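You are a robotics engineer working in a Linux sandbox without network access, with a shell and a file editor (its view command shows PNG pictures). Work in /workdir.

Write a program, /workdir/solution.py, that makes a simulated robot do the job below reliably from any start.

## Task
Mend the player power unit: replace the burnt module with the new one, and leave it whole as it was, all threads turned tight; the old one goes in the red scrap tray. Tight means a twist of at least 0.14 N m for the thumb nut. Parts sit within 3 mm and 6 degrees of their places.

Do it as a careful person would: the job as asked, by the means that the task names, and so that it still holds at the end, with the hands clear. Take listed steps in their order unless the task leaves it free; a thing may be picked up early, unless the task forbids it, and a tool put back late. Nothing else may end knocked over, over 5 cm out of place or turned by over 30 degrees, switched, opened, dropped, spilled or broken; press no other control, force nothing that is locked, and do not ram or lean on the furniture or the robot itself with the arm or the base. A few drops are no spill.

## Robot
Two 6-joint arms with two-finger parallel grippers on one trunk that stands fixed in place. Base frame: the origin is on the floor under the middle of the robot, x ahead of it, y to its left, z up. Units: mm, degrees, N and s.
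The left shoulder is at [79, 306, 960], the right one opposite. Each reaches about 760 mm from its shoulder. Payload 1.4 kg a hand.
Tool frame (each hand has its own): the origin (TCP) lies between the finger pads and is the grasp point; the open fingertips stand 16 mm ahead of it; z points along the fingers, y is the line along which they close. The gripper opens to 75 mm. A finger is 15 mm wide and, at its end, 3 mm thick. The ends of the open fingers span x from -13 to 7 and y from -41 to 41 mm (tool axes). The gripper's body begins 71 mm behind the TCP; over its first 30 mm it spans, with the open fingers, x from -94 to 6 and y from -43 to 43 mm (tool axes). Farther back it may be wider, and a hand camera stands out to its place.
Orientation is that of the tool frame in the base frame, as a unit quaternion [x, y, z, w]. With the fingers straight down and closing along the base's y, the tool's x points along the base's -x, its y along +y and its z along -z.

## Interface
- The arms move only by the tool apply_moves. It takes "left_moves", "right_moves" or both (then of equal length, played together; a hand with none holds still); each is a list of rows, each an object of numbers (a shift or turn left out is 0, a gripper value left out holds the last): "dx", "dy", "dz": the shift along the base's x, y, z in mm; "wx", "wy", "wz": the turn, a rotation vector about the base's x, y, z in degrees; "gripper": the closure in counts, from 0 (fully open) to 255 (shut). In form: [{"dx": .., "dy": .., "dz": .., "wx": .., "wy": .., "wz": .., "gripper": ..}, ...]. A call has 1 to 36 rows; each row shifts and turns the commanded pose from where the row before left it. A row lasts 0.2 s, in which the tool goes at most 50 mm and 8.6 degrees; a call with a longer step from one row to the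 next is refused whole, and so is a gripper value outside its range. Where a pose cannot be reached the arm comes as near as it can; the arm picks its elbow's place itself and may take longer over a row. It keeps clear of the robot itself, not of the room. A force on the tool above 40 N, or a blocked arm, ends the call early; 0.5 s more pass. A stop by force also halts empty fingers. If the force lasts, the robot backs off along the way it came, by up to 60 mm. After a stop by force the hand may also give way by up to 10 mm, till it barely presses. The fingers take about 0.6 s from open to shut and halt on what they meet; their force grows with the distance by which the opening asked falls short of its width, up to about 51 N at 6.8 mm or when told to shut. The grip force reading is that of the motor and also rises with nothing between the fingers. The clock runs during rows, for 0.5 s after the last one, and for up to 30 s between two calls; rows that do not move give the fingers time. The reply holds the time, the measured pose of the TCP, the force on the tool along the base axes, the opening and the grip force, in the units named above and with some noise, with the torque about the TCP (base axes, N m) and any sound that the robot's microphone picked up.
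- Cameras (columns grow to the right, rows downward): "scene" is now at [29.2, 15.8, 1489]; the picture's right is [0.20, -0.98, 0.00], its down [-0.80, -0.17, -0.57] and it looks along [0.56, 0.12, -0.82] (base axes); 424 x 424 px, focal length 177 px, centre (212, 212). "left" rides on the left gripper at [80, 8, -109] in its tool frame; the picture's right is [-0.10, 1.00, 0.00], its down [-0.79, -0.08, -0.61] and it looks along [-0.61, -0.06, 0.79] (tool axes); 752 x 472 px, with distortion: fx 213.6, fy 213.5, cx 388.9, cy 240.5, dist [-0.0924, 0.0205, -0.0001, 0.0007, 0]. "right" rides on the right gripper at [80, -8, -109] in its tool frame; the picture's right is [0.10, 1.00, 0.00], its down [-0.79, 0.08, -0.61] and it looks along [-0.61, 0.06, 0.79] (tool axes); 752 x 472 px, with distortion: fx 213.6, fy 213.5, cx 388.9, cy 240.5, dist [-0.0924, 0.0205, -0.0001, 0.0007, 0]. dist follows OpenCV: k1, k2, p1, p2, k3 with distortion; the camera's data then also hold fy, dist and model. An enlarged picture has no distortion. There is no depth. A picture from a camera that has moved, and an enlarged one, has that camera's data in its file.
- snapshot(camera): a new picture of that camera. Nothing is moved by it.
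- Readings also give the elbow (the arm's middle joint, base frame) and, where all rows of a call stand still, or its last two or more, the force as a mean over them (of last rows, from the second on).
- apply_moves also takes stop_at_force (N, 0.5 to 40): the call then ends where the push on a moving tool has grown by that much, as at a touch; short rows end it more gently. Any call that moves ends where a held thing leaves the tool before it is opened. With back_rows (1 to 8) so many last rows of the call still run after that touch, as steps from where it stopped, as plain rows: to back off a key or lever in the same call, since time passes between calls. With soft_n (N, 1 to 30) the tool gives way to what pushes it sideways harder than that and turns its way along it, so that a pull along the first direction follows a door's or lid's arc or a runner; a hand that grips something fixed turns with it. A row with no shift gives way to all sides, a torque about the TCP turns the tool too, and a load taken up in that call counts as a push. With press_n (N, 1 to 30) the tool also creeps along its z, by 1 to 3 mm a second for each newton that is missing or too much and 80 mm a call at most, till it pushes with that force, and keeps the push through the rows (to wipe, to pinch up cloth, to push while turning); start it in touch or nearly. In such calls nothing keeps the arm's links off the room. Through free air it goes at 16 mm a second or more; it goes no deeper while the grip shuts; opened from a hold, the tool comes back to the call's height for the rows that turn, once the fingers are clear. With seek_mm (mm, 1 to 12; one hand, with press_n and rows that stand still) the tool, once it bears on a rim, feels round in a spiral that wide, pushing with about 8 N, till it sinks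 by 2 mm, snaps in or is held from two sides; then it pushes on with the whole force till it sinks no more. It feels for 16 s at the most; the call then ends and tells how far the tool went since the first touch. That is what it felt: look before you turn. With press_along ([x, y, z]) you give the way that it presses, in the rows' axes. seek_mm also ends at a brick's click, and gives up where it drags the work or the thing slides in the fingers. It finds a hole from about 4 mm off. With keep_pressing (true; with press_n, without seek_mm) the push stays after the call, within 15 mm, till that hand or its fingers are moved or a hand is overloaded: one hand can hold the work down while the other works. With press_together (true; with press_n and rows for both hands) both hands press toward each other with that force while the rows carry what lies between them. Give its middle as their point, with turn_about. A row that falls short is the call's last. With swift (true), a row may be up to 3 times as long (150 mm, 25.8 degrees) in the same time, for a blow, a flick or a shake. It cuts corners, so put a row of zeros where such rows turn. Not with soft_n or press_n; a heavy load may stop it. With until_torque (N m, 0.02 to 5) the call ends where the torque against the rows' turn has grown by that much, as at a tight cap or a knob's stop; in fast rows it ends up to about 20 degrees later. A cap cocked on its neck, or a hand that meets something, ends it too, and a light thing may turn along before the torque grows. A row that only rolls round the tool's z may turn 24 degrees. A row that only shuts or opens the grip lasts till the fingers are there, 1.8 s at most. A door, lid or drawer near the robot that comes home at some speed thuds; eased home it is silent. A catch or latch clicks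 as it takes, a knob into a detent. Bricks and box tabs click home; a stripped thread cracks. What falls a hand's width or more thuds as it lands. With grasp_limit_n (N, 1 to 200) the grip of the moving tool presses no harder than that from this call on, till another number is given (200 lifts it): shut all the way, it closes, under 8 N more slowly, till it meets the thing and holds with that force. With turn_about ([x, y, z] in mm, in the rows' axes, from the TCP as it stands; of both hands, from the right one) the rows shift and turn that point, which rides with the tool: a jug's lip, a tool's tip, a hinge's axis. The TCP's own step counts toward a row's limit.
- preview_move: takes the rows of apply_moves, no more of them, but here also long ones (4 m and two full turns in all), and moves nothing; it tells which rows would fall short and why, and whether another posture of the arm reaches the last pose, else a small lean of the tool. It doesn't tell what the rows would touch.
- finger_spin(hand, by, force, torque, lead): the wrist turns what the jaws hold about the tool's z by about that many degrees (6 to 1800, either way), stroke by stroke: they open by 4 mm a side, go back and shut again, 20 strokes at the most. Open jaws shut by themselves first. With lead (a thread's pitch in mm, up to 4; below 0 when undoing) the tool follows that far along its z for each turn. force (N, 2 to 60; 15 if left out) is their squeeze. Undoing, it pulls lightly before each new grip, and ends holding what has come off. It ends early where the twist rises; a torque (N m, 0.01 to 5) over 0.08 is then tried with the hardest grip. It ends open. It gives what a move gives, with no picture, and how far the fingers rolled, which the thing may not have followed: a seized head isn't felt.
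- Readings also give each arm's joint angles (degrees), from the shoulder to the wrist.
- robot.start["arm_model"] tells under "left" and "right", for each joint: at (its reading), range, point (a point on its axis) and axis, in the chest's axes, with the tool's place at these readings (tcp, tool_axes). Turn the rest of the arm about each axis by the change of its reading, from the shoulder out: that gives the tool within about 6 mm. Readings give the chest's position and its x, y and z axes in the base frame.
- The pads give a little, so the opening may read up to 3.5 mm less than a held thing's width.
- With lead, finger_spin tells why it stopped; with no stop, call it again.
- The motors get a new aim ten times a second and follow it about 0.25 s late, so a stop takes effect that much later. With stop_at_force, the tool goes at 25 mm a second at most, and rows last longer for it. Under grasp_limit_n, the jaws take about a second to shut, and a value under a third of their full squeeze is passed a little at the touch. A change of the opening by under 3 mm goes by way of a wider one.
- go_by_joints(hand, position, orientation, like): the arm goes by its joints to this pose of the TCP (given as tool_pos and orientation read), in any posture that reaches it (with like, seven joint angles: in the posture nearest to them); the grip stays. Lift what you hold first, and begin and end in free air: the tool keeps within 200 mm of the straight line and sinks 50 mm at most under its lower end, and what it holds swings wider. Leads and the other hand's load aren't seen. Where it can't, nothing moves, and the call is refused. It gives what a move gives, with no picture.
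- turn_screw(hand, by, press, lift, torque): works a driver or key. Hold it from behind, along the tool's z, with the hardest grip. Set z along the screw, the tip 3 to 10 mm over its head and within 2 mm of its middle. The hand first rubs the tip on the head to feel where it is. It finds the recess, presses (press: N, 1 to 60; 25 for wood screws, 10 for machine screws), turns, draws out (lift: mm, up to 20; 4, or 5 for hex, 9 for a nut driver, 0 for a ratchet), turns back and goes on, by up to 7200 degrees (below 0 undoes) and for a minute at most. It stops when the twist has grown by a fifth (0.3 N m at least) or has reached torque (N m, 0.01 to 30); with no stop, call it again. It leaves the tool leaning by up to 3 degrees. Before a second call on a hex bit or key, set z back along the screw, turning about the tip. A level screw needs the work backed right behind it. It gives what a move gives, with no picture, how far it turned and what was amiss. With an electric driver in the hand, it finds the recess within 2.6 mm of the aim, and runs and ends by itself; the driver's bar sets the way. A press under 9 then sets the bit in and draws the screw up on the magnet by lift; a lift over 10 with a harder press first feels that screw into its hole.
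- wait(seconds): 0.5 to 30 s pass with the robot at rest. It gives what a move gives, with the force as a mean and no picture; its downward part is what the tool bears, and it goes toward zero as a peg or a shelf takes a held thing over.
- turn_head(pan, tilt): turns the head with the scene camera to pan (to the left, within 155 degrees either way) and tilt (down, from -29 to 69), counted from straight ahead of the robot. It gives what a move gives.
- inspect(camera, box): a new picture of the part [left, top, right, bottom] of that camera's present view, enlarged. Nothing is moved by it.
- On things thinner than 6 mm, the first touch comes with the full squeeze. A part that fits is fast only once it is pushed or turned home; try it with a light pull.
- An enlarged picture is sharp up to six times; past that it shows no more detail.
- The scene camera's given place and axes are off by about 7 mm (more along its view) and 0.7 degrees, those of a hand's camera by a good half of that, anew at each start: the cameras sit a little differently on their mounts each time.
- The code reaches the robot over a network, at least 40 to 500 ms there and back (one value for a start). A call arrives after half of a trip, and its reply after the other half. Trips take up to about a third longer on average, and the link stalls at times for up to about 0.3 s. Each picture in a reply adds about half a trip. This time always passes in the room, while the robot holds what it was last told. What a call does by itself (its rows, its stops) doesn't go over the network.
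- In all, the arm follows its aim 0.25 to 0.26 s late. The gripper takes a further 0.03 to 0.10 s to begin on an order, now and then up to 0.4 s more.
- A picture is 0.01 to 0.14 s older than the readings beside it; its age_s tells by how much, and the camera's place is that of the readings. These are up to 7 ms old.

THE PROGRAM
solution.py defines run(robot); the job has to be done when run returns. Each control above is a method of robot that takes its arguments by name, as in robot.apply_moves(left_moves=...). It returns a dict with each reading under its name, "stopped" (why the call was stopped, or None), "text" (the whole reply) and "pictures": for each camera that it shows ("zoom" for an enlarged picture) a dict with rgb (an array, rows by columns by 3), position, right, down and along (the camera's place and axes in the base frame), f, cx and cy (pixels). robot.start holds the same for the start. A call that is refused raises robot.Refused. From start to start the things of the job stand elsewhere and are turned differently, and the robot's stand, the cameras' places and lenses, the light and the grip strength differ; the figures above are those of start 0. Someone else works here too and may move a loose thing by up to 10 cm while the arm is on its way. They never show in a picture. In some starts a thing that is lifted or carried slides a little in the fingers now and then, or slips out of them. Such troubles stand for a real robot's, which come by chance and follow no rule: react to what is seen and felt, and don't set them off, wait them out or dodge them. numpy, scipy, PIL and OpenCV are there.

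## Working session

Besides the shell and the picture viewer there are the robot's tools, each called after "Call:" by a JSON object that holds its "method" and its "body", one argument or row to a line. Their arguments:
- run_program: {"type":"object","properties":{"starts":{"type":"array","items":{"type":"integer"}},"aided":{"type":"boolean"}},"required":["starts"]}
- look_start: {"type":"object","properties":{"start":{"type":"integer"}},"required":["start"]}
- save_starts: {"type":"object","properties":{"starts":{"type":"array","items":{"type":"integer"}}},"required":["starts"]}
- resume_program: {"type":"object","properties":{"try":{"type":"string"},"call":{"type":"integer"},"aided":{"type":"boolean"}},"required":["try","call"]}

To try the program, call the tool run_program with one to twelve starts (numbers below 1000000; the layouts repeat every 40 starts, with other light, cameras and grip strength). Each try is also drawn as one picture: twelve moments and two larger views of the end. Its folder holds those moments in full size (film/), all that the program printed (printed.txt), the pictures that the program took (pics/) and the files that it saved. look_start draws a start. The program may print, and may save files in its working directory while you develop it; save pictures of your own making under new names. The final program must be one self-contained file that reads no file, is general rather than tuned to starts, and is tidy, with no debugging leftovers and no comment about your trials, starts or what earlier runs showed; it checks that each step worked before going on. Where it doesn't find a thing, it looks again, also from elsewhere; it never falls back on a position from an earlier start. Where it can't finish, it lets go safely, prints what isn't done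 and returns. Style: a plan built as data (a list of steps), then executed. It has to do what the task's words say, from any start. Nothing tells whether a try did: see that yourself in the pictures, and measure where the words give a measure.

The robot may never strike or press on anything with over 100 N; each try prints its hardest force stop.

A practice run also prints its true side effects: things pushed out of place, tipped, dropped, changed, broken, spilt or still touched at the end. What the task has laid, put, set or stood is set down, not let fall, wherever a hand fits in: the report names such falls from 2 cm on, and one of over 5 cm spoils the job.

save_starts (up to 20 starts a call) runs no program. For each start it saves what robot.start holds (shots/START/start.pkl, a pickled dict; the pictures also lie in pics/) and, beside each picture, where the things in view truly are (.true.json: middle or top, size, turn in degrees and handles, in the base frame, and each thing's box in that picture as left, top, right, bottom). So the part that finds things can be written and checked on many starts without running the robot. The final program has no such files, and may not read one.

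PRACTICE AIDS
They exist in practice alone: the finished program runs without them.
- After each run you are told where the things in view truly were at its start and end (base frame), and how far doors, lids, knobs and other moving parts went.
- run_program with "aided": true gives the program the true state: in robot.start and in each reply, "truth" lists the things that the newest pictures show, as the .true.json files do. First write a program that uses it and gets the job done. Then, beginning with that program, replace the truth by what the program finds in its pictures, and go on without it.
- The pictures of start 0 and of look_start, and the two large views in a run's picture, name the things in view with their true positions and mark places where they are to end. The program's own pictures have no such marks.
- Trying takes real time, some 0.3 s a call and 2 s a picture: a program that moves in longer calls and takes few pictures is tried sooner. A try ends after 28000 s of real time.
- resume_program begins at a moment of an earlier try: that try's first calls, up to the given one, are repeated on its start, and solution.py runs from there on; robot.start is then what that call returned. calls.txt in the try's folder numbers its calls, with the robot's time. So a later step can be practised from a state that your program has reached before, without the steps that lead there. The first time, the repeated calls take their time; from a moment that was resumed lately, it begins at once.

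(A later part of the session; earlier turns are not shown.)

```bash
cd /workdir && cat src/40_world.py src/50_arm.py
```

```text
# ---------------------------------------------------------------- what is known about the robot and the bench

class World:
    """A Kalman filter over the robot's errors, the bench's height and the unit's place."""

    JOINTS = {"left": slice(0, 6), "right": slice(6, 12)}
    MOUNT = {"left": slice(12, 18), "right": slice(18, 24), "scene": slice(24, 30)}
    UNIT, BENCH = slice(30, 33), 33

    def __init__(self, start):
        self.state = np.zeros(34)
        self.state[self.BENCH] = BENCH_HEIGHT
        self.spread = np.diag(np.r_[[2.0] * 12, ([3.5] * 3 + [0.4] * 3) * 2, 5, 5, 8, [0.6] * 3, 30, 30, 10, 8] ** 2)
        self.links, self.mounts, self.last_joints = {}, {}, {}
        for hand in self.JOINTS:
            self.links[hand] = Linkage(start["arm_model"][hand], np.array(start["chest position"]))
            self.mounts[hand] = inv(read_pose(start, hand)) @ View(start["pictures"][hand], hand).given

    def bench(self, state=None):
        return flat(0, 0, (self.state if state is None else state)[self.BENCH])

    def unit(self, state=None):
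        state = self.state if state is None else state
        x, y, yaw = state[self.UNIT]
        return flat(x, y, state[self.BENCH], yaw)

    def tool(self, hand, joints, state=None):
        return self.links[hand].forward(joints + (self.state if state is None else state)[self.JOINTS[hand]])

    def joints_in(self, view):
        return self.links[view.camera].inverse(view.given @ inv(self.mounts[view.camera]))

    def camera(self, view, state=None):
        state = self.state if state is None else state
        place = view.given
        if view.camera != "scene":
            place = self.tool(view.camera, self.joints_in(view), state) @ self.mounts[view.camera]
        return place @ untwist(state[self.MOUNT[view.camera]])

    def loosen(self, part, sigmas):
        index = np.arange(len(self.state))[part]
        self.spread[index, index] += np.square(sigmas)

    def note_posture(self, view):
        """The joints' errors change a little with the posture."""
        if view.camera != "scene":
            joints = self.joints_in(view)
            change = np.abs(joints - self.last_joints.get(view.camera, joints))
            self.loosen(self.JOINTS[view.camera], 0.05 + 0.002 * change[3:].max() + 0.008 * change[:3].max())
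            self.last_joints[view.camera] = joints

    def sensitivity(self, function, state):
        """Twist of a pose, in its own frame, per unit of each state."""
        back = inv(function(state))
        return np.stack([twist(back @ function(state + 0.01 * e)) / 0.01 for e in np.eye(len(state))], 1)

    def expect(self, view, parent, local, slack):
        """A thing's pose in the camera's frame and its covariance; slack is along the parent's axes."""
        def seen(state):
            return inv(self.camera(view, state)) @ parent(state) @ local
        turn = np.kron(np.eye(2), local[:3, :3].T)
        own = turn @ np.diag(np.square(slack) + 1e-4) @ turn.T
        slope = self.sensitivity(seen, self.state)
        return seen, own, slope @ self.spread @ slope.T + own

    def search(self, view, shape, parent, local, slack, blockers=()):
        """blockers: solids with their poses in the room."""
        seen, _, spread = self.expect(view, parent, local, slack)
        back = inv(self.camera(view))
        return search_shape(view, shape, seen(self.state), spread, [(solid, back @ T) for solid, T in blockers])

    def learn(self, view, fit, parent, local, slack):
        """Take a fit in; gives the thing's pose in its parent's frame."""
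        seen, own, _ = self.expect(view, parent, local, slack)
        noise = own + np.linalg.inv(fit.information + 1e-6 * np.eye(6)) + np.diag([0.1] * 3 + [0.05] * 3) ** 2
        state = self.state
        for _ in range(3):
            slope = self.sensitivity(seen, state)
            gain = self.spread @ slope.T @ np.linalg.inv(slope @ self.spread @ slope.T + noise)
            state = self.state + gain @ (twist(inv(seen(state)) @ fit.pose) + slope @ (state - self.state))
        self.state = state
        self.spread = self.spread - gain @ slope @ self.spread
        self.spread = (self.spread + self.spread.T) / 2
        return inv(parent(state)) @ self.camera(view) @ fit.pose


def read_pose(readings, hand):
    return pose(readings[hand + "_tool_pos"], Rotation.from_quat(readings[hand + "_orientation"]).as_matrix())


# ---------------------------------------------------------------- one arm

def counts(opening):
    return int(np.clip(round(255 * (1 - opening / 75)), 0, 255))


def row_between(A, B):
    values = np.r_[B[:3, 3] - A[:3, 3], rotvec(B[:3, :3] @ A[:3, :3].T)]
    return dict(zip(("dx", "dy", "dz", "wx", "wy", "wz"), map(float, values)))


class Link:
    """The calls to the robot, with its latest readings and what it has heard."""

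    def __init__(self, robot):
        self.robot, self.readings, self.heard = robot, robot.start, ""

    def call(self, name, **arguments):
        try:
            reply = getattr(self.robot, name)(**arguments)
        except self.robot.Refused as refusal:
            raise Setback(f"{name} was refused: {refusal}") from refusal
        if "left_tool_pos" in reply:
            self.readings = reply
        self.heard += "".join(line for line in reply["text"].splitlines() if line.startswith("heard"))
        return reply

    def zoom(self, camera, pixels):
        """An enlarged picture that takes in these pixels of the camera's plain view."""
        size = np.array(self.robot.start["pictures"][camera]["rgb"].shape[1::-1])
        low, high = np.clip(pixels.min(0), 0, size), np.clip(pixels.max(0), 0, size)
        extent = size * np.clip(((high - low) / size).max(), 1 / 6, 1)
        corner = np.clip((low + high - extent) / 2, 0, size - extent)
        reply = self.call("inspect", camera=camera, box=[int(round(v)) for v in (*corner, *(corner + extent))])
        return View(reply["pictures"]["zoom"], camera)


JOINT_SLACK = np.array([0.12, 0.28, 0.24, 0.22, 0.16, 0.15])    # degrees by which friction holds a joint back
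SLACK_RATE = np.array([2, 6, 2, 2, 2, 3])                       # how fast that is taken up as the joint turns


class Arm:
    """Moves are given as true poses; the filter turns them into poses as the motors read them."""

    def __init__(self, link, world, name):
        self.link, self.world, self.name, self.linkage = link, world, name, world.links[name]
        self.slack, self.lead = np.zeros((2, 6))        # how far the aim is ahead: for friction, and to push

    def reading(self, key):
        return np.array(self.link.readings[f"{self.name}_{key}"], float)

    def joints(self):
        return self.linkage.inverse(read_pose(self.link.readings, self.name))

    def tool(self):
        return self.world.tool(self.name, self.joints())

    def eye(self):
        return (self.tool() @ self.world.mounts[self.name])[:3, 3]

    def opening(self):
        return float(self.reading("opening"))

    def joints_for(self, T):
        return self.linkage.inverse(T) - self.world.state[World.JOINTS[self.name]]

    def margin(self, T):
        return self.linkage.margin(self.joints_for(T))

    def heading(self, point):
        """The direction in which the arm points to reach this point."""
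        x, y = np.asarray(point)[:2] - self.linkage.base[:2]
        return np.degrees(np.arctan2(y, x))

    def body(self, T, opening):
        """Balls (x, y, z, radius) that stand for the hand and the forearm at a tool pose."""
        hand = hand_points(round(opening))
        elbow, wrist, knuckle = self.linkage.joints_at(self.linkage.inverse(T))
        links = np.r_[np.linspace(elbow, wrist, 8), [knuckle]]
        return np.r_[np.c_[apply(T, hand[:, :3]), hand[:, 3]], np.c_[links, np.full(len(links), 38)]]

    def follow(self, path, down=None, opening=None, **options):
        """A row for each item of the path: a pose to pass, or an opening that the fingers go to.

        With down the tool is in touch, and the aim ends so far ahead that it pushes down with that force.
        """
        q = self.joints()
        aim, rows, lead = self.linkage.forward(q + self.slack + self.lead), [], self.lead
        start, slack = q, self.slack / 2
        for count, item in enumerate(path, 1):
            if np.isscalar(item):
                rows.append({"gripper": counts(item)})
                continue
            before, q = q, self.joints_for(item)
            self.slack = slack = np.clip(slack + SLACK_RATE * (q - before), -JOINT_SLACK, JOINT_SLACK)
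            self.lead = lead + (self.linkage.give(q, -UP * (down or 0)) - lead) * count / len(path)
            last, aim = aim, self.linkage.forward(q + self.slack + self.lead)
            rows.append(row_between(last, aim))
        if opening is not None:
            rows[0]["gripper"] = counts(opening)
        for first in range(0, len(rows), 36):
            self.call("apply_moves", **{self.name + "_moves": rows[first:first + 36]}, **options)
        if down is not None:
            self.lead = self.lead + q - self.joints()
        elif np.abs(q - start).max() < 3:
            self.slack = np.clip(self.slack + 0.7 * (q - self.joints()), -1.3 * JOINT_SLACK, 1.3 * JOINT_SLACK)

    def call(self, name, **arguments):
        """A call that moves this arm; an early stop is a setback."""
        reply = self.link.call(name, **arguments)
        if reply["stopped"]:
            self.slack, self.lead = np.zeros((2, 6))
            raise Setback(f"the {self.name} arm {reply['stopped']}")
        return reply

    def grip(self, opening):
        self.follow([opening])
        return self.opening()

    def line(self, T, step=12.0, rows=1, **options):
        start = self.tool()
        length, angle = apart(start, T)
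        count = max(rows, int(length / step) + 1, int(angle / 5) + 1)
        self.follow([blend(start, T, (i + 1) / count) for i in range(count)], **options)

    def shift(self, dx=0.0, dy=0.0, dz=0.0, **options):
        self.line(shifted(self.tool(), dx, dy, dz), **options)

    def push(self, down, **options):
        """Push straight down with this force; below zero, pull up."""
        self.line(self.tool(), rows=3, down=down, **options)

    def settle(self, T, tolerance=1.2):
        """Go there, with small moves after it till the readings agree."""
        self.line(T, rows=2)
        for _ in range(3 if tolerance > 1 else 6):
            miss = T[:3, 3] - self.tool()[:3, 3]
            if norm(miss[:2]) < tolerance and abs(miss[2]) < 1.5 * tolerance:
                break
            self.line(blend(self.tool(), T, 0.85))

    def sink(self, depth):
        """Aim lower by depth; gives how far the tool is then kept above its aim."""
        goal = shifted(self.world.tool(self.name, self.joints() + self.lead), dz=-depth)
        self.line(goal, step=4, down=0)
        return self.tool()[2, 3] - goal[2, 3]

    def sweep(self, A, B, step=50.0, turn=18.0):
        """Poses on a way that keeps within reach: the knuckle goes round the base, the wrist by its joints."""
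        ends = []
        for T in (A, B):
            q = self.linkage.inverse(T)
            knuckle = self.linkage.joints_at(q)[2] - self.linkage.base
            ends.append(np.r_[q[0], np.hypot(*knuckle[:2]), knuckle[2], q[1:4].sum(), q[4:]])
        change = np.abs(ends[1] - ends[0])
        length = norm([np.radians(change[0]) * max(ends[0][1], ends[1][1]), change[1], change[2]])
        count = int(np.ceil(max(length / step, (change[0] + change[3:].sum()) / turn, 1)))
        poses = []
        for share in np.r_[(np.arange(count) + 0.5) / count, 1]:
            heading, radius, z, pitch, yaw, roll = ends[0] + share * (ends[1] - ends[0])
            R = rot(z=heading) @ rot(y=pitch) @ rot(x=yaw) @ rot(z=roll)
            poses.append(pose(self.linkage.base + rot(z=heading) @ (radius, 0, z) + R @ self.linkage.hand, R))
        return poses

    def raised(self, T, level, inward=0.0):
        """The pose at another height, drawn toward the base by inward and as much more as the reach needs."""
        outward = rot(z=self.heading(T[:3, 3]))[:, 0]
        poses = [shifted(T, *(-outward[:2] * back), level - T[2, 3]) for back in np.arange(inward, inward + 200, 8)]
        return next((P for P in poses if self.margin(P) > 1.5), poses[0])

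    def look(self, points):
        """An enlarged picture that takes in these points of the room."""
        lens = self.link.robot.start["pictures"][self.name]
        seen = apply(inv(self.tool() @ self.world.mounts[self.name]), points)
        rays = seen[:, :2] / np.maximum(seen[:, 2:], 20)
        square = np.minimum((rays ** 2).sum(1, keepdims=True), 4)
        rays *= 1 + lens["dist"][0] * square + lens["dist"][1] * square ** 2
        view = self.link.zoom(self.name, rays * lens["f"] + (lens["cx"], lens["cy"]))
        self.world.note_posture(view)
        return view
```

```bash
cd /workdir && cat src/60_bench.py
```

```text
# ---------------------------------------------------------------- the things' places, and the looks that keep them true

SEATED = (0.7, 0.7, 0.5, 1, 1, 1.5)     # how far a thing may be from its believed place: mm and degrees
LYING = (4, 4, 1.5, 2, 2, 6)
ROUGH = (8, 8, 4, 3, 3, 6)              # as another camera saw it, or not flat on the bench
HELD = (2, 0.5, 2, 2, 5, 2)
GOOD_FIT = 0.6
FAINT, LIKELY, SURE = 0.3, 0.58, 0.7    # the worth of a sighting
FARTHEST = 760.0                        # nothing beyond this x can be reached
FREE_DEPTH = 240.0                      # of the strip along the bench's edge on which things may be put
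CLUTTER = Solid.prism(rectangle(0, 800, -50, 50), 0, 70)

Sighting = namedtuple("Sighting", "worth pose middle camera")


def around(T, points, margin):
    """The points at a pose, each with a cube round it."""
    return (apply(T, points)[:, None] + margin * np.array(list(product((-1, 1), repeat=3)))).reshape(-1, 3)


class Workbench:
    """A thing is on the "unit", on the "bench" or in a hand ("left", "right"); its place is in that frame."""

    def __init__(self, link):
        self.link, self.world = link, World(link.readings)
        self.arms = {name: Arm(link, self.world, name) for name in ("left", "right")}
        self.things = make_things()
        self.top = Solid.prism(rectangle(100, 1400, -1000, 1200), -200, -1)
        self.edge, self.leaflet, self.unit_found = 200.0, None, False

    def frame(self, thing):
        """The pose of what the thing is on, as a function of the filter's state."""
        if thing.on in self.arms:
            hand, joints = thing.on, self.arms[thing.on].joints()
            return lambda state=None: self.world.tool(hand, joints, state)
        return self.world.unit if thing.on == "unit" else self.world.bench

    def pose(self, thing):
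        return self.frame(thing)() @ thing.place

    def put(self, thing, on, T=None):
        """Note what the thing is on now."""
        T = self.pose(thing) if T is None else T
        thing.on = on
        thing.place = inv(self.frame(thing)()) @ T

    def forget(self, thing):
        if thing.on:
            thing.last_known, thing.on = apply(self.pose(thing), thing.middle), None

    def off_seat(self, thing):
        """How far the thing is from its seat, along the unit's axes."""
        return (inv(self.world.unit()) @ self.pose(thing))[:3, 3] - thing.seat.place[:3, 3]

    def on_seat(self, thing, height):
        """Whether it is taken to lie level on its mate, less than this far up."""
        *aside, up = self.off_seat(thing)
        return norm(aside) < 3 and -3 < up < height and tilt_of(self.pose(thing)) < 4

    def held_by(self, arm):
        return next((thing for thing in self.things.values() if thing.on == arm.name), None)

    def unit_parts(self):
        return [thing for thing in self.things.values() if thing.on == "unit"]

    def solids(self, *without):
        """All that stands on the bench or is held, as solids with their poses."""
        solids = [(solid, self.pose(thing)) for thing in self.things.values() for solid in thing.solids
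                  if thing.on and thing not in without and (self.unit_found or thing.on != "unit")]
        if self.leaflet is not None:
            solids.append((leaflet_solid(), self.world.bench() @ self.leaflet))
        return solids

    def clutter(self):
        """Blocks for the back of the bench, which is taken to be full but for the room round the things of the job."""
        corners = [apply(self.pose(thing), thing.corners) for thing in self.things.values() if thing.on in ("bench", "unit")]
        corners = np.concatenate(corners)
        return [(CLUTTER, self.world.bench() @ flat(
            np.max(corners[np.abs(corners[:, 1] - y) < 85, 0] + 45, initial=self.edge + FREE_DEPTH), y, 0))
            for y in range(-400, 900, 100)]

    def blockers(self, *without):
        return self.solids(*without) + [(solid, arm.tool()) for arm in self.arms.values()
                                        for solid in finger_solids(round(arm.opening()))]

    def see_fingers(self, arm):
        """Learn how the hand's camera sits on the gripper."""
        view = arm.look(around(arm.tool(), [(4, -30, 0), (4, 30, 0)], 20))

        def tool(state):
            return self.world.tool(arm.name, self.world.joints_in(view), state)
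        fit = self.world.search(view, fingers_shape(arm.opening()), tool, np.eye(4), np.zeros(6))
        if fit.score < GOOD_FIT:
            raise Setback(f"the {arm.name} fingers are not made out")
        self.world.learn(view, fit, tool, np.eye(4), np.zeros(6))

    def see_unit(self, arm):
        """Place the unit and the hand against each other, by the cover or else by the open case."""
        world, cover, case = self.world, self.things["cover"], self.things["case"]
        outer, slack = (cover, (0.5, 0.5, 0.2, 0.2, 0.2, 0.4)) if cover.on == "unit" else (case, np.zeros(6))
        shape, local = outer.shape, outer.seat.place
        for doubt in ((0.5, 0.5, 0.3), (6, 6, 4), (30, 30, 12)):
            world.loosen(World.UNIT, doubt)
            view = arm.look(around(world.unit() @ local, shape.edges[::9, 0], 2 * doubt[0]))
            fit = world.search(view, shape, world.unit, local, slack, self.blockers(outer, case))
            if merit(fit) > GOOD_FIT:
                world.learn(view, fit, world.unit, local, slack)
                return
        self.unit_found = False
        raise Setback("the power unit does not show where it stood")

    def see(self, arm, thing, slack=None, least=GOOD_FIT):
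        """Whether the thing shows near its believed place, which is then put right."""
        if slack is None:
            plain = lowest(thing, thing.place) < 3 and levelled(thing, thing.place) is not None
            slack = {"unit": SEATED, "bench": LYING if plain and thing.seen_by == arm.name else ROUGH}.get(thing.on, HELD)
        view, frame = arm.look(around(self.pose(thing), thing.corners, 6 + 2 * slack[0])), self.frame(thing)
        places = [thing.place]
        if thing.round and thing.on != "unit":      # its outline is the same either way up
            places.append(thing.place @ turned(np.eye(4), rot(x=180), NUT_DISC))
        fit, place = max(((self.world.search(view, thing.shape, frame, place, slack, self.blockers(thing)), place)
                          for place in places), key=lambda pair: merit(pair[0]))
        if merit(fit) < least:
            return False
        thing.place, thing.seen_by = self.world.learn(view, fit, frame, place, slack), arm.name
        return True

    def supported(self, eye, thing, T):
        """The poses along the line of sight at which the thing lies on the bench, or on what stands in that line."""
        ray, points = apply(T, thing.middle) - eye, apply(T, thing.shape.edges[::7, 0])
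        on_bench = (self.world.bench()[2, 3] - lowest(thing, T)) / ray[2]
        hits = [solid.crossing(apply(inv(P), eye), apply(inv(P), points), 0) - 1 for solid, P in self.solids(thing)]
        shares = np.percentile(np.min(hits + [np.full(len(points), on_bench)], 0), (2, 30, 100), method="nearest")
        return [shifted(T, *(ray * share)) for share in np.unique(np.r_[shares, on_bench].round(2))]

    def rested(self, eye, thing, T, within=12):
        """The nearest pose, as seen from there, in which the thing lies flat on something; T itself if it leans."""
        lying = levelled(thing, T, within)
        return T if lying is None else min(self.supported(eye, thing, lying), key=lambda rest: abs(rest[2, 3] - T[2, 3]))

    def pick_out(self, view, thing, rise=None):
        """The places in this view at which the thing may lie, the likeliest first; rise is its height, where known."""
        camera, height = self.world.camera(view), self.world.bench()[2, 3]
        bench_map, eye = BenchMap(view, camera, height, max(1.5, thing.size.max() / 50)), camera[:3, 3]
        likeness = bench_map.likeness(thing.paint)
        blockers = [(solid, inv(camera) @ T) for solid, T in self.blockers(thing)]
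        twins = [apply(self.pose(other), other.middle) - eye for other in self.things.values()
                 if other is not thing and other.on and (other.size == thing.size).all()]

        def rests(T):
            return self.supported(eye, thing, T) if rise is None else [T]

        def possible(T):
            middle = apply(T, thing.middle)
            return self.edge - 10 < middle[0] < FARTHEST and all(
                norm(np.cross(twin, middle - eye)) > 12 * norm(middle - eye) for twin in twins)

        def worth(fit):
            """How well its edges and its paint show, less what speaks against the pose."""
            T = camera @ fit.pose
            count = len(thing.shape.visible(fit.pose))
            whole = min(1, fit.count / np.clip(0.85 * count, 55, 0.4 * count + 50))
            unpainted = max(0, 0.55 * fit.count / max(count, 1) - bench_map.match(likeness, thing.shape, T)[0])
            afloat = min(abs(rest[2, 3] - T[2, 3]) for rest in rests(T))
            return (possible(T) * (fit.score + fit.even) / 2 * whole - 0.8 * unpainted - 0.004 * afloat
                    - 0.05 * (levelled(thing, T) is None))
        guesses = [rest for T in patches(bench_map, likeness, thing, rise or 0)[:30] if possible(T) for rest in rests(T)]
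        fits = recognise(view, camera, thing, guesses[:45], blockers, worth)
        found = [(worth(fit), self.rested(eye, thing, camera @ fit.pose)) for fit in fits]
        return [Sighting(value, T, apply(T, thing.middle), view.camera) for value, T in found if value > FAINT]

    def promise(self, thing, sighting):
        """A sighting's worth, less what its place speaks against it: in the clutter at the back, or far from the last."""
        away = 0 if thing.last_known is None else norm(sighting.middle - thing.last_known)
        return sighting.worth - 0.002 * max(0, sighting.middle[0] - self.edge - 270) - 0.0002 * away

    def believe(self, thing, sighting):
        self.put(thing, "bench", sighting.pose)
        thing.seen_by = sighting.camera

    def scene_views(self):
        """Pictures of the head camera: closer ones of the bench's left and right, then one of all of it."""
        plain = View(self.link.call("snapshot", camera="scene")["pictures"]["scene"], "scene")
        to_camera = inv(plain.given) @ self.world.bench()
        return [self.link.zoom("scene", plain.project(apply(to_camera, np.c_[rectangle(280, 720, *span), np.zeros(4)])))
                for span in ((-20, 520), (-380, 160), (-480, 720))]

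    def find_unit(self, views):
        """Place the unit by the head camera's pictures: by the cover, or roughly by the open case."""
        world, closed = self.world, self.things["cover"].on == "unit"
        outer = self.things["cover" if closed else "case"]
        for view in views:
            for sighting in self.pick_out(view, outer, outer.seat.place[2, 3]):
                if sighting.worth > (SURE if closed else FAINT):
                    world.state[World.UNIT] = *sighting.pose[:2, 3], yaw_of(sighting.pose) % 180 - 180
                    world.loosen(World.UNIT, (10, 10, 4))
                    if closed:
                        fit = world.search(view, outer.shape, world.unit, outer.seat.place, SEATED)
                        world.learn(view, fit, world.unit, outer.seat.place, SEATED)
                    self.unit_found = True
                    return
        raise Setback("the power unit is not in sight")

    def find_fixtures(self, view):
        """The bench's edge and the leaflet."""
        x, y, z = self.world.unit()[:3, 3]
        bench_map = BenchMap(view, self.world.camera(view), z)
        self.edge = bench_map.front_edge(x - 40, y - 100, y + 250)
        corner = bench_map.paper_corner(self.edge, y - 120)
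        self.leaflet = None if corner is None else flat(*corner, 0)

    def note(self, thing, views):
        """Take a loose thing to lie where one of these pictures clearly shows it."""
        for view in views:
            best = max(self.pick_out(view, thing), key=lambda sighting: self.promise(thing, sighting), default=None)
            if best and self.promise(thing, best) > LIKELY:
                self.believe(thing, best)
                return
```

```bash
cd /workdir && cat src/70_planner.py
```

```text
# ---------------------------------------------------------------- choosing ways, grips and places

class Obstacles:
    """Convex solids with their poses, and balls (x, y, z, radius)."""

    def __init__(self, solids, balls=((0, 0, -1e3, 0),)):
        most = max(len(solid.planes) for solid, _ in solids)
        self.planes = np.stack([np.resize(solid.planes @ inv(T), (most, 4)) for solid, T in solids])
        self.balls = np.array(balls, float)

    def clearance(self, body):
        to_solids = (self.planes[..., :3] @ body[:, :3].T + self.planes[..., 3:]).max(1).min(0)
        to_balls = (distance.cdist(self.balls[:, :3], body[:, :3]) - self.balls[:, 3:]).min(0)
        return (np.minimum(to_solids, to_balls) - body[:, 3]).min()


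def outline_at(thing, T):
    return np.c_[apply(T, thing.outline), np.zeros(len(thing.outline))]


def lean_of(T):
    """How far the fingers lean ahead, about the line along which they close."""
    return np.degrees(np.arctan2(-T[2, 0], -T[2, 2]))


def hand_yaw(T):
    return np.degrees(np.arctan2(-T[0, 1], T[1, 1]))


def holding_pose(arm, unit):
    """Closed fingertips on the transformer, the hand low and on its side, out of the other's way."""
    point = apply(unit, TRANSFORMER)
    return downward(*point, arm.heading(point), 62) @ flat(0, 0, -16, -90)


def stances(thing, T):
    """The poses that are the same as T to a round thing and have its x axis level."""
    if not thing.round:
        return [T]
    turns = range(0, 180, 30) if abs(T[2, 2]) > 0.95 else [np.degrees(np.arctan2(-T[2, 0], T[2, 1]))]
    return [T @ flat(0, 0, 0, turn) for turn in turns]


def pinch_point(thing, T):
    """Where to take a thing that lies in any way: near the top of its middle part, but a nut by its widest."""
    if thing.round:
        point = apply(T, NUT_DISC)
        return point + UP * max(0, NUT_DISC[2] + lowest(thing, T) - point[2])
    above = apply(T, thing.middle) + 100 * UP
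    share = min(solid.crossing(apply(inv(T), above), thing.middle[None], 0)[0] for solid in thing.shape.solids)
    return above - UP * (100 * share + thing.grip.depth)


def setting_cost(grip):
    """How awkward it is to set a thing down from this grip, and how far from upright it then lies."""
    costs = [np.inf]
    for face in FACES:
        tool = pose(R=face) @ grip
        strain = max(lean_of(tool) - 40, -25 - lean_of(tool), 0)
        if strain <= 25 and abs(tool[2, 1]) < 0.5:
            costs.append(3 * strain + 1.45 * tilt_of(face))
    return min(costs)


def both_ways(*values):
    return [0] + [value * side for value in values for side in (1, -1)]


DETOURS = ((0, 0), (50, 0), (0, 60), (50, 60), (0, 120), (100, 120))    # toward the base, and to the left
Grasp = namedtuple("Grasp", "arm grip width held")      # grip: tool in the thing's frame; held: thing in the tool's


class Planner:
    ROOM = 22.0                         # kept round the hand on its way
    SPARE = 14.0                        # by which the fingers open wider than a thing
    HOVER = 32.0

    def __init__(self, bench):
        self.bench, self.world = bench, bench.world

    def obstacles(self, arm, *without):
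        other = next(other for other in self.bench.arms.values() if other is not arm)
        solids = self.bench.solids(self.bench.held_by(arm), *without) + [(self.bench.top, self.world.bench())]
        return Obstacles(solids + self.bench.clutter(), other.body(other.tool(), other.opening()))

    def route(self, arm, goal, opening):
        """Poses on the lowest way to the goal that leaves room, or else on the one that leaves most."""
        start, held, obstacles = arm.tool(), self.bench.held_by(arm), self.obstacles(arm)

        def room(T):
            body = arm.body(T, opening)
            return obstacles.clearance(np.r_[body, outline_at(held, T @ held.place)] if held else body)
        ends = [(T[:3, 3], room(T)) for T in (start, goal)]

        def lack(A, B):
            """By how much the room on a leg falls short; near the ends less is asked."""
            poses = arm.sweep(A, B, step=14, turn=9)
            if min(map(arm.margin, poses)) < min(0, arm.margin(start)) - 2:
                return np.inf
            rooms = np.array([room(T) for T in poses])
            wanted = [min(self.ROOM, *(gap + 0.2 * norm(T[:3, 3] - at) - 3 for at, gap in ends)) for T in poses]
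            return max(0, max(wanted - rooms)) if rooms.min() > min(0, ends[0][1], ends[1][1]) - 3 else np.inf

        def gates(T, rise):
            level = min(max(start[2, 3], goal[2, 3]), T[2, 3] + 100) + rise
            poses = [arm.raised(shifted(T, dy=aside), level, inward) for inward, aside in DETOURS]
            return sorted(((lack(T, gate), gate) for gate in poses), key=lambda option: option[0])[:4]

        def ways():
            for rise in (0, 20, 45, 80, 130):
                for (first, A), (last, B) in product(gates(start, rise), gates(goal, rise)):
                    if max(first, last) < best[0]:
                        yield max(first, lack(A, B), last), [start, A, B, goal]
        best = np.inf, None
        for way in ways():
            best = min(best, way, key=lambda option: option[0])
            if best[0] < 1:
                break
        if best[1] is None:
            raise Setback(f"no clear way for the {arm.name} arm")
        legs = [(A, B) for A, B in zip(best[1], best[1][1:]) if max(apart(A, B)) > 0.5]
        return [T for A, B in legs for T in arm.sweep(A, B) + [B]][:-1] or [goal]

    def fits(self, arm, T, opening, obstacles, room=1.5):
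        """Whether the hand can stand at this pose and come to it from above; unless it is tight, with a view of its tips."""
        sight = np.linspace(self.world.mounts[arm.name][:3, 3], inv(PINCH)[:3, 3], 10)[:-1 if room > 0 else 1]
        return arm.margin(T) > 3 and all(
            obstacles.clearance(np.r_[arm.body(shifted(T, dz=dz), opening), np.c_[apply(T, sight), np.zeros(len(sight))]]) > room
            for dz in (0, 12, self.HOVER))

    def viewpoint(self, arm, point, radius, side=0):
        """A pose from which the hand's camera, turned about by side, sees most of the disc round a point, or None."""
        obstacles, heading, held = self.obstacles(arm), arm.heading(point), self.bench.held_by(arm)
        disc = point + np.r_[np.c_[circle(0, 0, radius, 10), np.zeros(10)], [(0, 0, 0)] * 3]
        standing = [(solid, inv(T)) for solid, T in self.bench.solids(held)]
        riding = [(solid, np.eye(4)) for solid in finger_solids(round(arm.opening()) if held else 50)]
        riding += [(solid, held.place) for solid in held.solids] if held else []

        def hidden(T):
            camera = T @ self.world.mounts[arm.name]
            seen = apply(inv(camera), disc)
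            shown = (np.abs(seen[:, :2]) < seen[:, 2:] * (1.3, 0.9)).all(1)
            for solid, back in standing + [(solid, inv(T @ place)) for solid, place in riding]:
                shown &= solid.crossing(apply(back, camera[:3, 3]), apply(back, disc), 0) > 1
            return 1 - shown.mean()
        options = [(back + 2 * lean + abs(turn - side) + height, back, lean, turn, height) for back, lean, turn, height
                   in product(range(0, 200, 25), range(0, 41, 10), both_ways(30, 60), (90, 130, 180))]
        best = 620, None
        for cost, back, lean, turn, height in sorted(options):
            T = downward(*(point + rot(z=heading) @ (-back, 0, height)), heading + turn, lean)
            if cost < best[0] and self.fits(arm, T, 50, obstacles, 1.5 * self.ROOM):
                best = min(best, (cost + 600 * hidden(T), T), key=lambda option: option[0])
        return best[1]

    def usual_grasp(self, arm, thing, T, obstacles, room=1.5):
        """The grip with which the thing is fitted, if the hand can take it so at this pose."""
        if tilt_of(T) > 10:
            return None
        as_before, *others = (thing.grip_pose(turn) for turn in thing.turns)
        others.sort(key=lambda grip: abs(wrap(hand_yaw(T @ grip) - arm.heading(T[:3, 3]))))
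        for grip in (as_before, *others):
            if self.fits(arm, T @ grip, thing.grip.width + self.SPARE, obstacles, room):
                return Grasp(arm, grip, thing.grip.width, inv(grip))
        return None

    def grasps(self, thing):
        """Grips from which the thing can be set down upright, or else nearer to that, the plainest first."""
        T, options = self.bench.pose(thing), []
        point = pinch_point(thing, T)
        for stance, axis, side in product(stances(thing, T), (1, 0), (1, -1)):
            across = side * stance[:3, axis]
            if abs(across[2]) > 0.6 or thing.size[axis] > 66:
                continue
            ahead = np.cross(across, UP) / norm(np.cross(across, UP))
            square = pose(point, np.c_[-ahead, across, np.cross(-ahead, across)])
            for lean in range(-30, 46, 5):
                true = square @ pose(R=rot(y=-lean)) @ PINCH
                plain = abs(lean - 12) + 4 * (axis == 0) + setting_cost(inv(stance) @ true)
                for skew, tilt, lift in product(both_ways(10, 20, 28), both_ways(6, 12), (0, 2, 4)) if plain < np.inf else ():
                    cost = plain + (1.2 * abs(skew) + 1.6 * abs(tilt)) * (thing.size[axis] / thing.size[1]) ** 2 + 6 * lift
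                    options.append((cost, stance, true, rot(z=skew) @ rot(*(tilt * ahead)), lift, thing.size[axis]))
        obstacles = {arm: self.obstacles(arm, thing) for arm in self.bench.arms.values()}
        options.sort(key=lambda option: option[0])
        for room, (_, stance, true, R, lift, width) in product((1.5, -1), options):
            tool = shifted(turned(true, R, point), dz=lift)
            for arm in obstacles:
                if self.fits(arm, tool, min(width + self.SPARE, 75), obstacles[arm], room):
                    yield Grasp(arm, inv(T) @ tool, width, inv(shifted(true, dz=lift)) @ stance)

    def free_cells(self, near):
        """Points of the strip along the bench's edge, the nearest first."""
        right = -150 if self.bench.leaflet is None else self.bench.leaflet[1, 3] + 60
        cells = np.mgrid[self.bench.edge + 30:self.bench.edge + FREE_DEPTH:18, right:640:18].reshape(2, -1).T
        return cells[np.argsort(np.linalg.norm(cells - near, axis=1))]

    def spots(self, arm, thing, rest, cells, level=0.0, room=16.0, most_turn=100):
        """Ways to set the held thing down, as its pose at rest and the tool's; from a small slant it rights itself."""
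        held, width = thing.place, thing.width
        obstacles, others = self.obstacles(arm, thing), Obstacles(self.bench.solids(thing))
        z, edge = self.world.bench()[2, 3] + level, self.bench.edge
        plain = pose(R=rest) @ inv(held)
        tips = [tip for tip in both_ways(10, 20) if -33 < lean_of(plain) + tip < 50 and abs(plain[2, 1]) < 0.35]
        cells = [(x, y) for x, y in cells if others.clearance(np.array([(x, y, z + 8, 0)])) > 6]
        for tip, (x, y) in product(tips, cells):
            for turn in both_ways(*range(20, most_turn + 1, 20)):
                R = rot(z=arm.heading((x, y)) + turn - hand_yaw(plain))
                tool = lying_at(thing, x, y, z, R @ rot(*(-tip * plain[:3, 1])) @ rest) @ inv(held)
                if arm.margin(tool) < 4:
                    continue
                T = lying_at(thing, x, y, z, R @ rest)
                outline = outline_at(thing, shifted(T, dz=level and room))
                inside = level or edge + 18 < outline[:, 0].min() and outline[:, 0].max() < edge + FREE_DEPTH + 10
                if inside and others.clearance(outline) >= room - 0.1 and self.fits(arm, tool, width + self.SPARE, obstacles):
                    yield T, tool

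    def parking(self, arm, thing, taker, near):
        """The tool's pose that stands the thing where the taker's usual grip can get it, or None."""
        obstacles = Obstacles(self.bench.solids(thing) + [(self.bench.top, self.world.bench())])
        cells = [cell for cell in self.free_cells(near) if norm(cell - taker.linkage.base[:2]) < 540]
        return next((tool for room in (24, 12) for T, tool in self.spots(arm, thing, np.eye(3), cells, room=room)
                     if all(self.usual_grasp(taker, thing, T @ flat(dx, 0, 0, yaw), obstacles, 2.5)
                            for dx, yaw in ((0, 0), (5, 8), (-5, -8)))), None)

    def halfway(self, arm, thing, taker):
        """The tool's pose that lays the thing as near to the taker as it can, upright or else on its side, or None."""
        cells = self.free_cells(taker.linkage.base[:2] + (380, 0))
        return next((tool for rest, (room, turn) in product(FACES, ((35, 0), (16, 100)))
                     for _, tool in self.spots(arm, thing, rest, cells, room=room, most_turn=turn)), None)

    def tray_spot(self, arm, thing):
        """The tool's pose that lays the held thing on the tray's floor, or None."""
        tray = self.bench.pose(self.bench.things["tray"])
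        cells = apply(tray, sorted(product(both_ways(8, 16), both_ways(8, 16), [0]), key=norm))[:, :2]
        return next((tool for rest in FACES for _, tool in self.spots(arm, thing, rest, cells, TRAY_FLOOR, 6)), None)

    def slide(self, goal):
        """Poses through which the closed unit can be slid to the goal without touching anything, or None."""
        start, cover, arm = self.world.unit(), self.bench.things["cover"], self.bench.arms["left"]
        parts = self.bench.unit_parts()
        others, obstacles = Obstacles(self.bench.solids(*parts)), self.obstacles(arm, *parts)

        def room(T):
            return others.clearance(outline_at(cover, T))
        wanted = min(14, room(start) - 2, max(room(goal) - 2, 0))
        for via in (blend(start, goal, 0.5), pose(goal[:3, 3], start[:3, :3]), pose(start[:3, 3], goal[:3, :3]),
                    shifted(start, dy=50), shifted(goal, dy=50), shifted(blend(start, goal, 0.5), dy=90)):
            way = [blend(A, B, share) for A, B in ((start, via), (via, goal)) for share in np.linspace(0, 1, 9)]
            if all(room(T) > wanted and apply(T, cover.corners)[:, 0].min() > self.bench.edge - 25
                   and self.fits(arm, T @ cover.seat.place @ self.knob_grip(start, goal), 44, obstacles) for T in way):
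                return [via, goal]
        return None

    def way_home(self, home):
        """A way for the unit to where it stood, or as near to it as there is room."""
        offsets = sorted(product(both_ways(12, 24), repeat=2), key=norm)
        way = next(filter(None, (self.slide(shifted(home, *offset)) for offset in offsets)), None)
        if way is None:
            raise Setback("there is no clear way back for the power unit")
        return way

    def knob_grip(self, *units):
        """The grip on the cover's knob with the least lean that reaches the unit at all these poses."""
        cover, arm = self.bench.things["cover"], self.bench.arms["left"]
        grips = [cover.grip_pose(lean=lean) for lean in (15, 20, 25, 30, 35)]
        return next((grip for grip in grips if all(arm.margin(T @ cover.seat.place @ grip) > 6 for T in units)), grips[-1])

    def working_place(self):
        """A way for the unit to a place where the left hand stands upright over both nuts and the right can hold it."""
        unit, (left, right), things = self.world.unit(), self.bench.arms.values(), self.bench.things
        others = Obstacles(self.bench.solids(*self.bench.unit_parts()))
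        x = np.clip(min(unit[0, 3], 440), self.bench.edge + 65, None)
        options = sorted(product(both_ways(15, 30), both_ways(15, 30, 45, 60, 80, 100), both_ways(10, 20)),
                         key=lambda change: norm(change * np.array([1.5, 1, 2])))
        for room, (dx, dy, turn) in product((30, 14, 4), options):
            T = flat(x + dx, 225 + dy, unit[2, 3], turn - 95)
            nuts = [apply(T, (stud, 0, 70)) for stud in STUDS]
            if (self.bench.edge + 55 < T[0, 3] < self.bench.edge + FREE_DEPTH - 50
                    and all(left.margin(downward(*nut, left.heading(nut) + yaw)) > 3 for nut in nuts for yaw in (-100, 0, 100))
                    and right.margin(holding_pose(right, T)) > 3 and others.clearance(outline_at(things["cover"], T)) > room
                    and others.clearance(right.body(holding_pose(right, T), 0)) > 6):
                way = self.slide(T)
                if way:
                    return way
        raise Setback("there is no room to work on the power unit")
```

```bash
cd /workdir && cat src/80_hands.py
```

```text
# ---------------------------------------------------------------- handling things

REST = {"left": downward(240, 430, 985, 35, 10), "right": downward(200, -350, 985, -12, 10)}
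SQUEEZE = 7.0                           # the fingers are told to shut this much tighter than a thing is wide
GIVE = 4.5                              # on a thing, they do not read more than this under its width
ASIDE = {"cover": (20, 330), "clamp": (90, 160), "heat sink": (90, 210)}    # where parts wait, from the unit


class Hands:
    """Looking for things, taking them and setting them down."""

    def __init__(self, robot):
        self.link = Link(robot)
        self.bench = Workbench(self.link)
        self.planner, self.world, self.things = Planner(self.bench), self.bench.world, self.bench.things
        self.left, self.right = self.bench.arms.values()
        self.holding = False            # the right hand holds the unit down
        self.misses = []                # the tool's poses in grips that failed

    def travel(self, arm, goal, opening=None):
        if arm is self.right and self.holding:
            self.holding = False
            arm.push(0)
            arm.shift(dz=50)
        way = self.planner.route(arm, goal, arm.opening() if opening is None else opening)
        arm.follow(way, opening=opening, swift=True)

    def stand_back(self, arm):
        if apart(arm.tool(), REST[arm.name])[0] > 30:
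            self.travel(arm, REST[arm.name])

    def overview(self):
        """The head camera's pictures, with both arms out of its way."""
        for arm in (self.right, self.left):
            self.stand_back(arm)
        return self.bench.scene_views()

    def other(self, arm):
        return self.right if arm is self.left else self.left

    def go_over(self, point, radius, arm=None, side=0):
        """Bring this hand's camera, or else the nearer one that can see it, over a point; gives that arm or None."""
        arms = sorted(self.bench.arms.values(), key=lambda one: (one is not arm, norm(point - one.linkage.base)))
        for viewer in arms:
            self.stand_back(self.other(viewer))
            goal = self.planner.viewpoint(viewer, point, radius, side)
            if goal is not None:
                if np.greater(apart(viewer.tool(), goal), (45, 20)).any():
                    self.travel(viewer, goal, None if self.bench.held_by(viewer) else 50)
                return viewer
        return None

    def scan(self, thing, arm):
        """Pictures that may show the thing: where it last was, all of the bench, then the bench bit by bit."""
        def from_above(x, y, radius):
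            point = apply(self.world.bench(), (x, y, 20))
            viewer = self.go_over(point, radius, arm, thing.sides[0])
            return [viewer.look(apply(pose(point), np.c_[circle(0, 0, 150), np.zeros(20)]))] if viewer else []
        last = self.world.unit()[:3, 3] if thing.last_known is None else thing.last_known
        if thing.last_known is not None:
            yield from from_above(*last[:2], 50)
        yield from self.overview()[:2]
        arm = None
        for x, y in sorted(product(self.bench.edge + np.array([90, 210]), range(-200, 700, 150)),
                           key=lambda cell: norm(cell - last[:2])):
            yield from from_above(x, y, 70)

    def confirm(self, thing, hint, arm):
        """Whether a close look bears a sighting out; the thing is then taken to lie there."""
        bench, top = self.bench, np.r_[hint.middle[:2], apply(hint.pose, thing.corners)[:, 2].max()]
        viewer = self.go_over(top, thing.size.max() / 2, arm, thing.sides[0])
        for sighting in bench.pick_out(viewer.look(around(hint.pose, thing.corners, 30)), thing) if viewer else ():
            if sighting.worth > SURE:
                bench.believe(thing, sighting)
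                if bench.see(viewer, thing):
                    return True
                thing.on = None
        return False

    def search(self, thing, arm=None):
        """Find a loose thing from close by. Faint sightings are followed up last; a failed search changes its side."""
        bench, hints = self.bench, []
        bench.forget(thing)

        def follow_up(least, most):
            for _ in range(most):
                best = max(hints, key=lambda hint: bench.promise(thing, hint), default=None)
                if best is None or bench.promise(thing, best) < least:
                    break
                if self.confirm(thing, best, arm):
                    return True
                hints[:] = [hint for hint in hints if norm(hint.middle - best.middle) > 25]
            return False

        def found_in(view):
            hints.extend(bench.pick_out(view, thing))
            return follow_up(LIKELY, 2)
        if not (any(map(found_in, self.scan(thing, arm))) or follow_up(0, 5)):
            thing.sides.rotate()
            raise Setback(f"the {thing.name} is not to be found")
        if thing.seat and bench.on_seat(thing, thing.seat.entry):
            bench.put(thing, "unit")
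            raise Setback(f"the {thing.name} lies on its seat")

    def lose(self, thing, why):
        self.bench.forget(thing)
        raise Setback(f"the {thing.name} {why}")

    def close_in(self, arm, thing, grip, width):
        """Bring the open fingers round a thing, looking on the way down."""
        bench = self.bench

        def aim(height):
            return shifted(bench.pose(thing) @ grip, dz=height)
        planned = aim(0)
        self.travel(arm, aim(Planner.HOVER), min(width + Planner.SPARE, 75))
        for height in (12, 0):
            if thing.on == "unit":
                bench.see_unit(arm)
                if height > 10 and thing.name in INNER_PARTS and not bench.see(arm, thing, least=0.4):
                    self.lose(thing, "does not show on its seat")
            elif not bench.see(arm, thing) and height > 10:
                self.lose(thing, "does not show where it lay")
            if np.greater(apart(planned, aim(0)), (18, 14)).any():
                raise Setback(f"the {thing.name} is not where it was taken to be")
            arm.settle(aim(height), 2 if height > 10 else 1.2)

    def shut_on(self, arm, thing, width):
        if not width - GIVE < arm.grip(width - SQUEEZE) < width + 2.5:
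            raise Setback(f"the fingers closed to {arm.opening():.1f} mm on the {thing.name}, which is {width:.0f} wide")

    def in_hand(self, arm, thing):
        """Whether the thing shows in the fingers; a setback if they have closed on nothing."""
        if arm.opening() < thing.width - GIVE:
            self.lose(thing, "has slipped out of the fingers")
        return self.bench.see(arm, thing) or self.bench.see(arm, thing, np.multiply(HELD, 3))

    def pick(self, thing, grasp):
        arm, grip, width, held = grasp
        self.close_in(arm, thing, grip, width)
        self.shut_on(arm, thing, width)
        start = arm.tool()
        held = pose((inv(start) @ self.bench.pose(thing) @ grip)[:3, 3] * (1, 0, 1)) @ held
        arm.shift(dz=16 + 3 * thing.weight)
        if arm.tool()[2, 3] < start[2, 3] + 4:
            arm.shift(dz=-14)
            self.lose(thing, "does not come up")
        thing.on, thing.place, thing.width = arm.name, held, width
        self.in_hand(arm, thing)

    def set_down(self, arm, thing, tool):
        """Lower the held thing till it is borne, if a spot was found for it, and let go."""
        if tool is None:
            raise Setback(f"there is no free spot for the {thing.name}")
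        self.travel(arm, shifted(tool, dz=18))
        before = thing.place
        if self.in_hand(arm, thing):
            if np.greater(apart(before, thing.place), (6, 10)).any():
                raise Setback(f"the {thing.name} has moved in the fingers")
            arm.line(shifted(tool @ before @ inv(thing.place), dz=5))
        if not any(arm.sink(7) > 3 for _ in range(6)):
            raise Setback(f"nothing bears the {thing.name}")
        arm.push(0.5)
        self.let_go(arm, thing, "bench")
        self.bench.put(thing, "bench", self.bench.rested(arm.eye(), thing, self.bench.pose(thing), 28))

    def let_go(self, arm, thing, on):
        self.bench.put(thing, on)
        arm.grip(min(thing.width + Planner.SPARE, 75))
        arm.shift(dz=Planner.HOVER + 4)

    def lay_down(self, arm, thing, tool):
        """Set the held thing down and look how it lies."""
        self.set_down(arm, thing, tool)
        if not self.bench.see(arm, thing):
            self.search(thing, arm)

    def hand_over(self, arm, thing, taker):
        """Lay the held thing where the taker gets a better grip on it."""
        offset = ASIDE.get(thing.name, (25, 150)) if arm is taker is self.left else (0, -170)
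        tool = self.planner.parking(arm, thing, taker, self.world.unit()[:2, 3] + offset)
        self.lay_down(arm, thing, self.planner.halfway(arm, thing, taker) if tool is None else tool)

    def pick_up(self, thing, taker):
        """Take a thing from the bench: by the taker's usual grip if it can, else by any that brings it nearer to that."""
        if thing.on is None or thing.seen_by not in self.bench.arms:
            self.search(thing)
        T = self.bench.pose(thing)

        def makeshifts():
            self.stand_back(taker)
            yield from self.planner.grasps(thing)

        def promising(grasp):
            return grasp and sum(np.less(apart(T @ grasp.grip, miss), (15, 20)).all() for miss in self.misses) < 2
        self.stand_back(self.other(taker))
        usual = self.planner.usual_grasp(taker, thing, T, self.planner.obstacles(taker, thing))
        grasp = next(filter(promising, chain([usual], makeshifts())), None)
        if grasp is None:
            self.misses.clear()
            thing.sides.rotate()
            self.lose(thing, "lies where neither hand can get at it")
        try:
            self.pick(thing, grasp)
        except Setback:
            self.misses.append(T @ grasp.grip)
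            if thing.on == "bench":
                self.bench.forget(thing)
            raise

    def fetch(self, thing, taker):
        """Get a thing into the taker's usual grip, by way of the bench as often as it takes."""
        for _ in range(8):
            arm = self.bench.arms.get(thing.on)
            if arm is None:
                self.pick_up(thing, taker)
            elif arm is taker and self.in_hand(arm, thing) and any(
                    np.less(apart(thing.grip_pose(turn) @ thing.place, np.eye(4)), (7, 17)).all() for turn in thing.turns):
                return
            else:
                self.hand_over(arm, thing, taker)
        raise Setback(f"the {thing.name} does not come into a good grip")

    def hold_unit(self):
        """The right hand's closed fingertips hold the open unit down by its transformer."""
        arm = self.right
        if self.holding:
            return

        def aim(height):
            return shifted(holding_pose(arm, self.world.unit()), dz=height)
        self.travel(arm, arm.raised(aim(0), aim(95)[2, 3], 40), 40)
        self.bench.see_fingers(arm)
        self.bench.see_unit(arm)
        self.travel(arm, aim(40), 1)
        self.bench.see_unit(arm)
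        arm.settle(aim(8), 2)
        self.holding = True
        arm.sink(14)
        for force in (2, 5):
            arm.push(force)
            if np.greater(np.abs((inv(self.world.unit()) @ (arm.tool() - aim(2.5)))[:3, 3]), (10, 13, 4)).any():
                raise Setback("the right hand does not bear on the transformer")

    def withdraw(self, arm):
        """Ease off, let go of all that is not carried, and come up into free air."""
        thing = self.bench.held_by(arm)
        if thing and arm.opening() < thing.width - GIVE:
            self.bench.forget(thing)
        if arm.lead.any():
            arm.push(0)
        if arm is self.right:
            self.holding = False
        if arm.reading("gripper_force") > 5 and arm.opening() > 3 and not self.bench.held_by(arm):
            arm.grip(min(arm.opening() + Planner.SPARE, 75))
        T = arm.tool()
        if T[2, 3] < self.world.bench()[2, 3] + 100:
            arm.line(arm.raised(T, T[2, 3] + 35))
```

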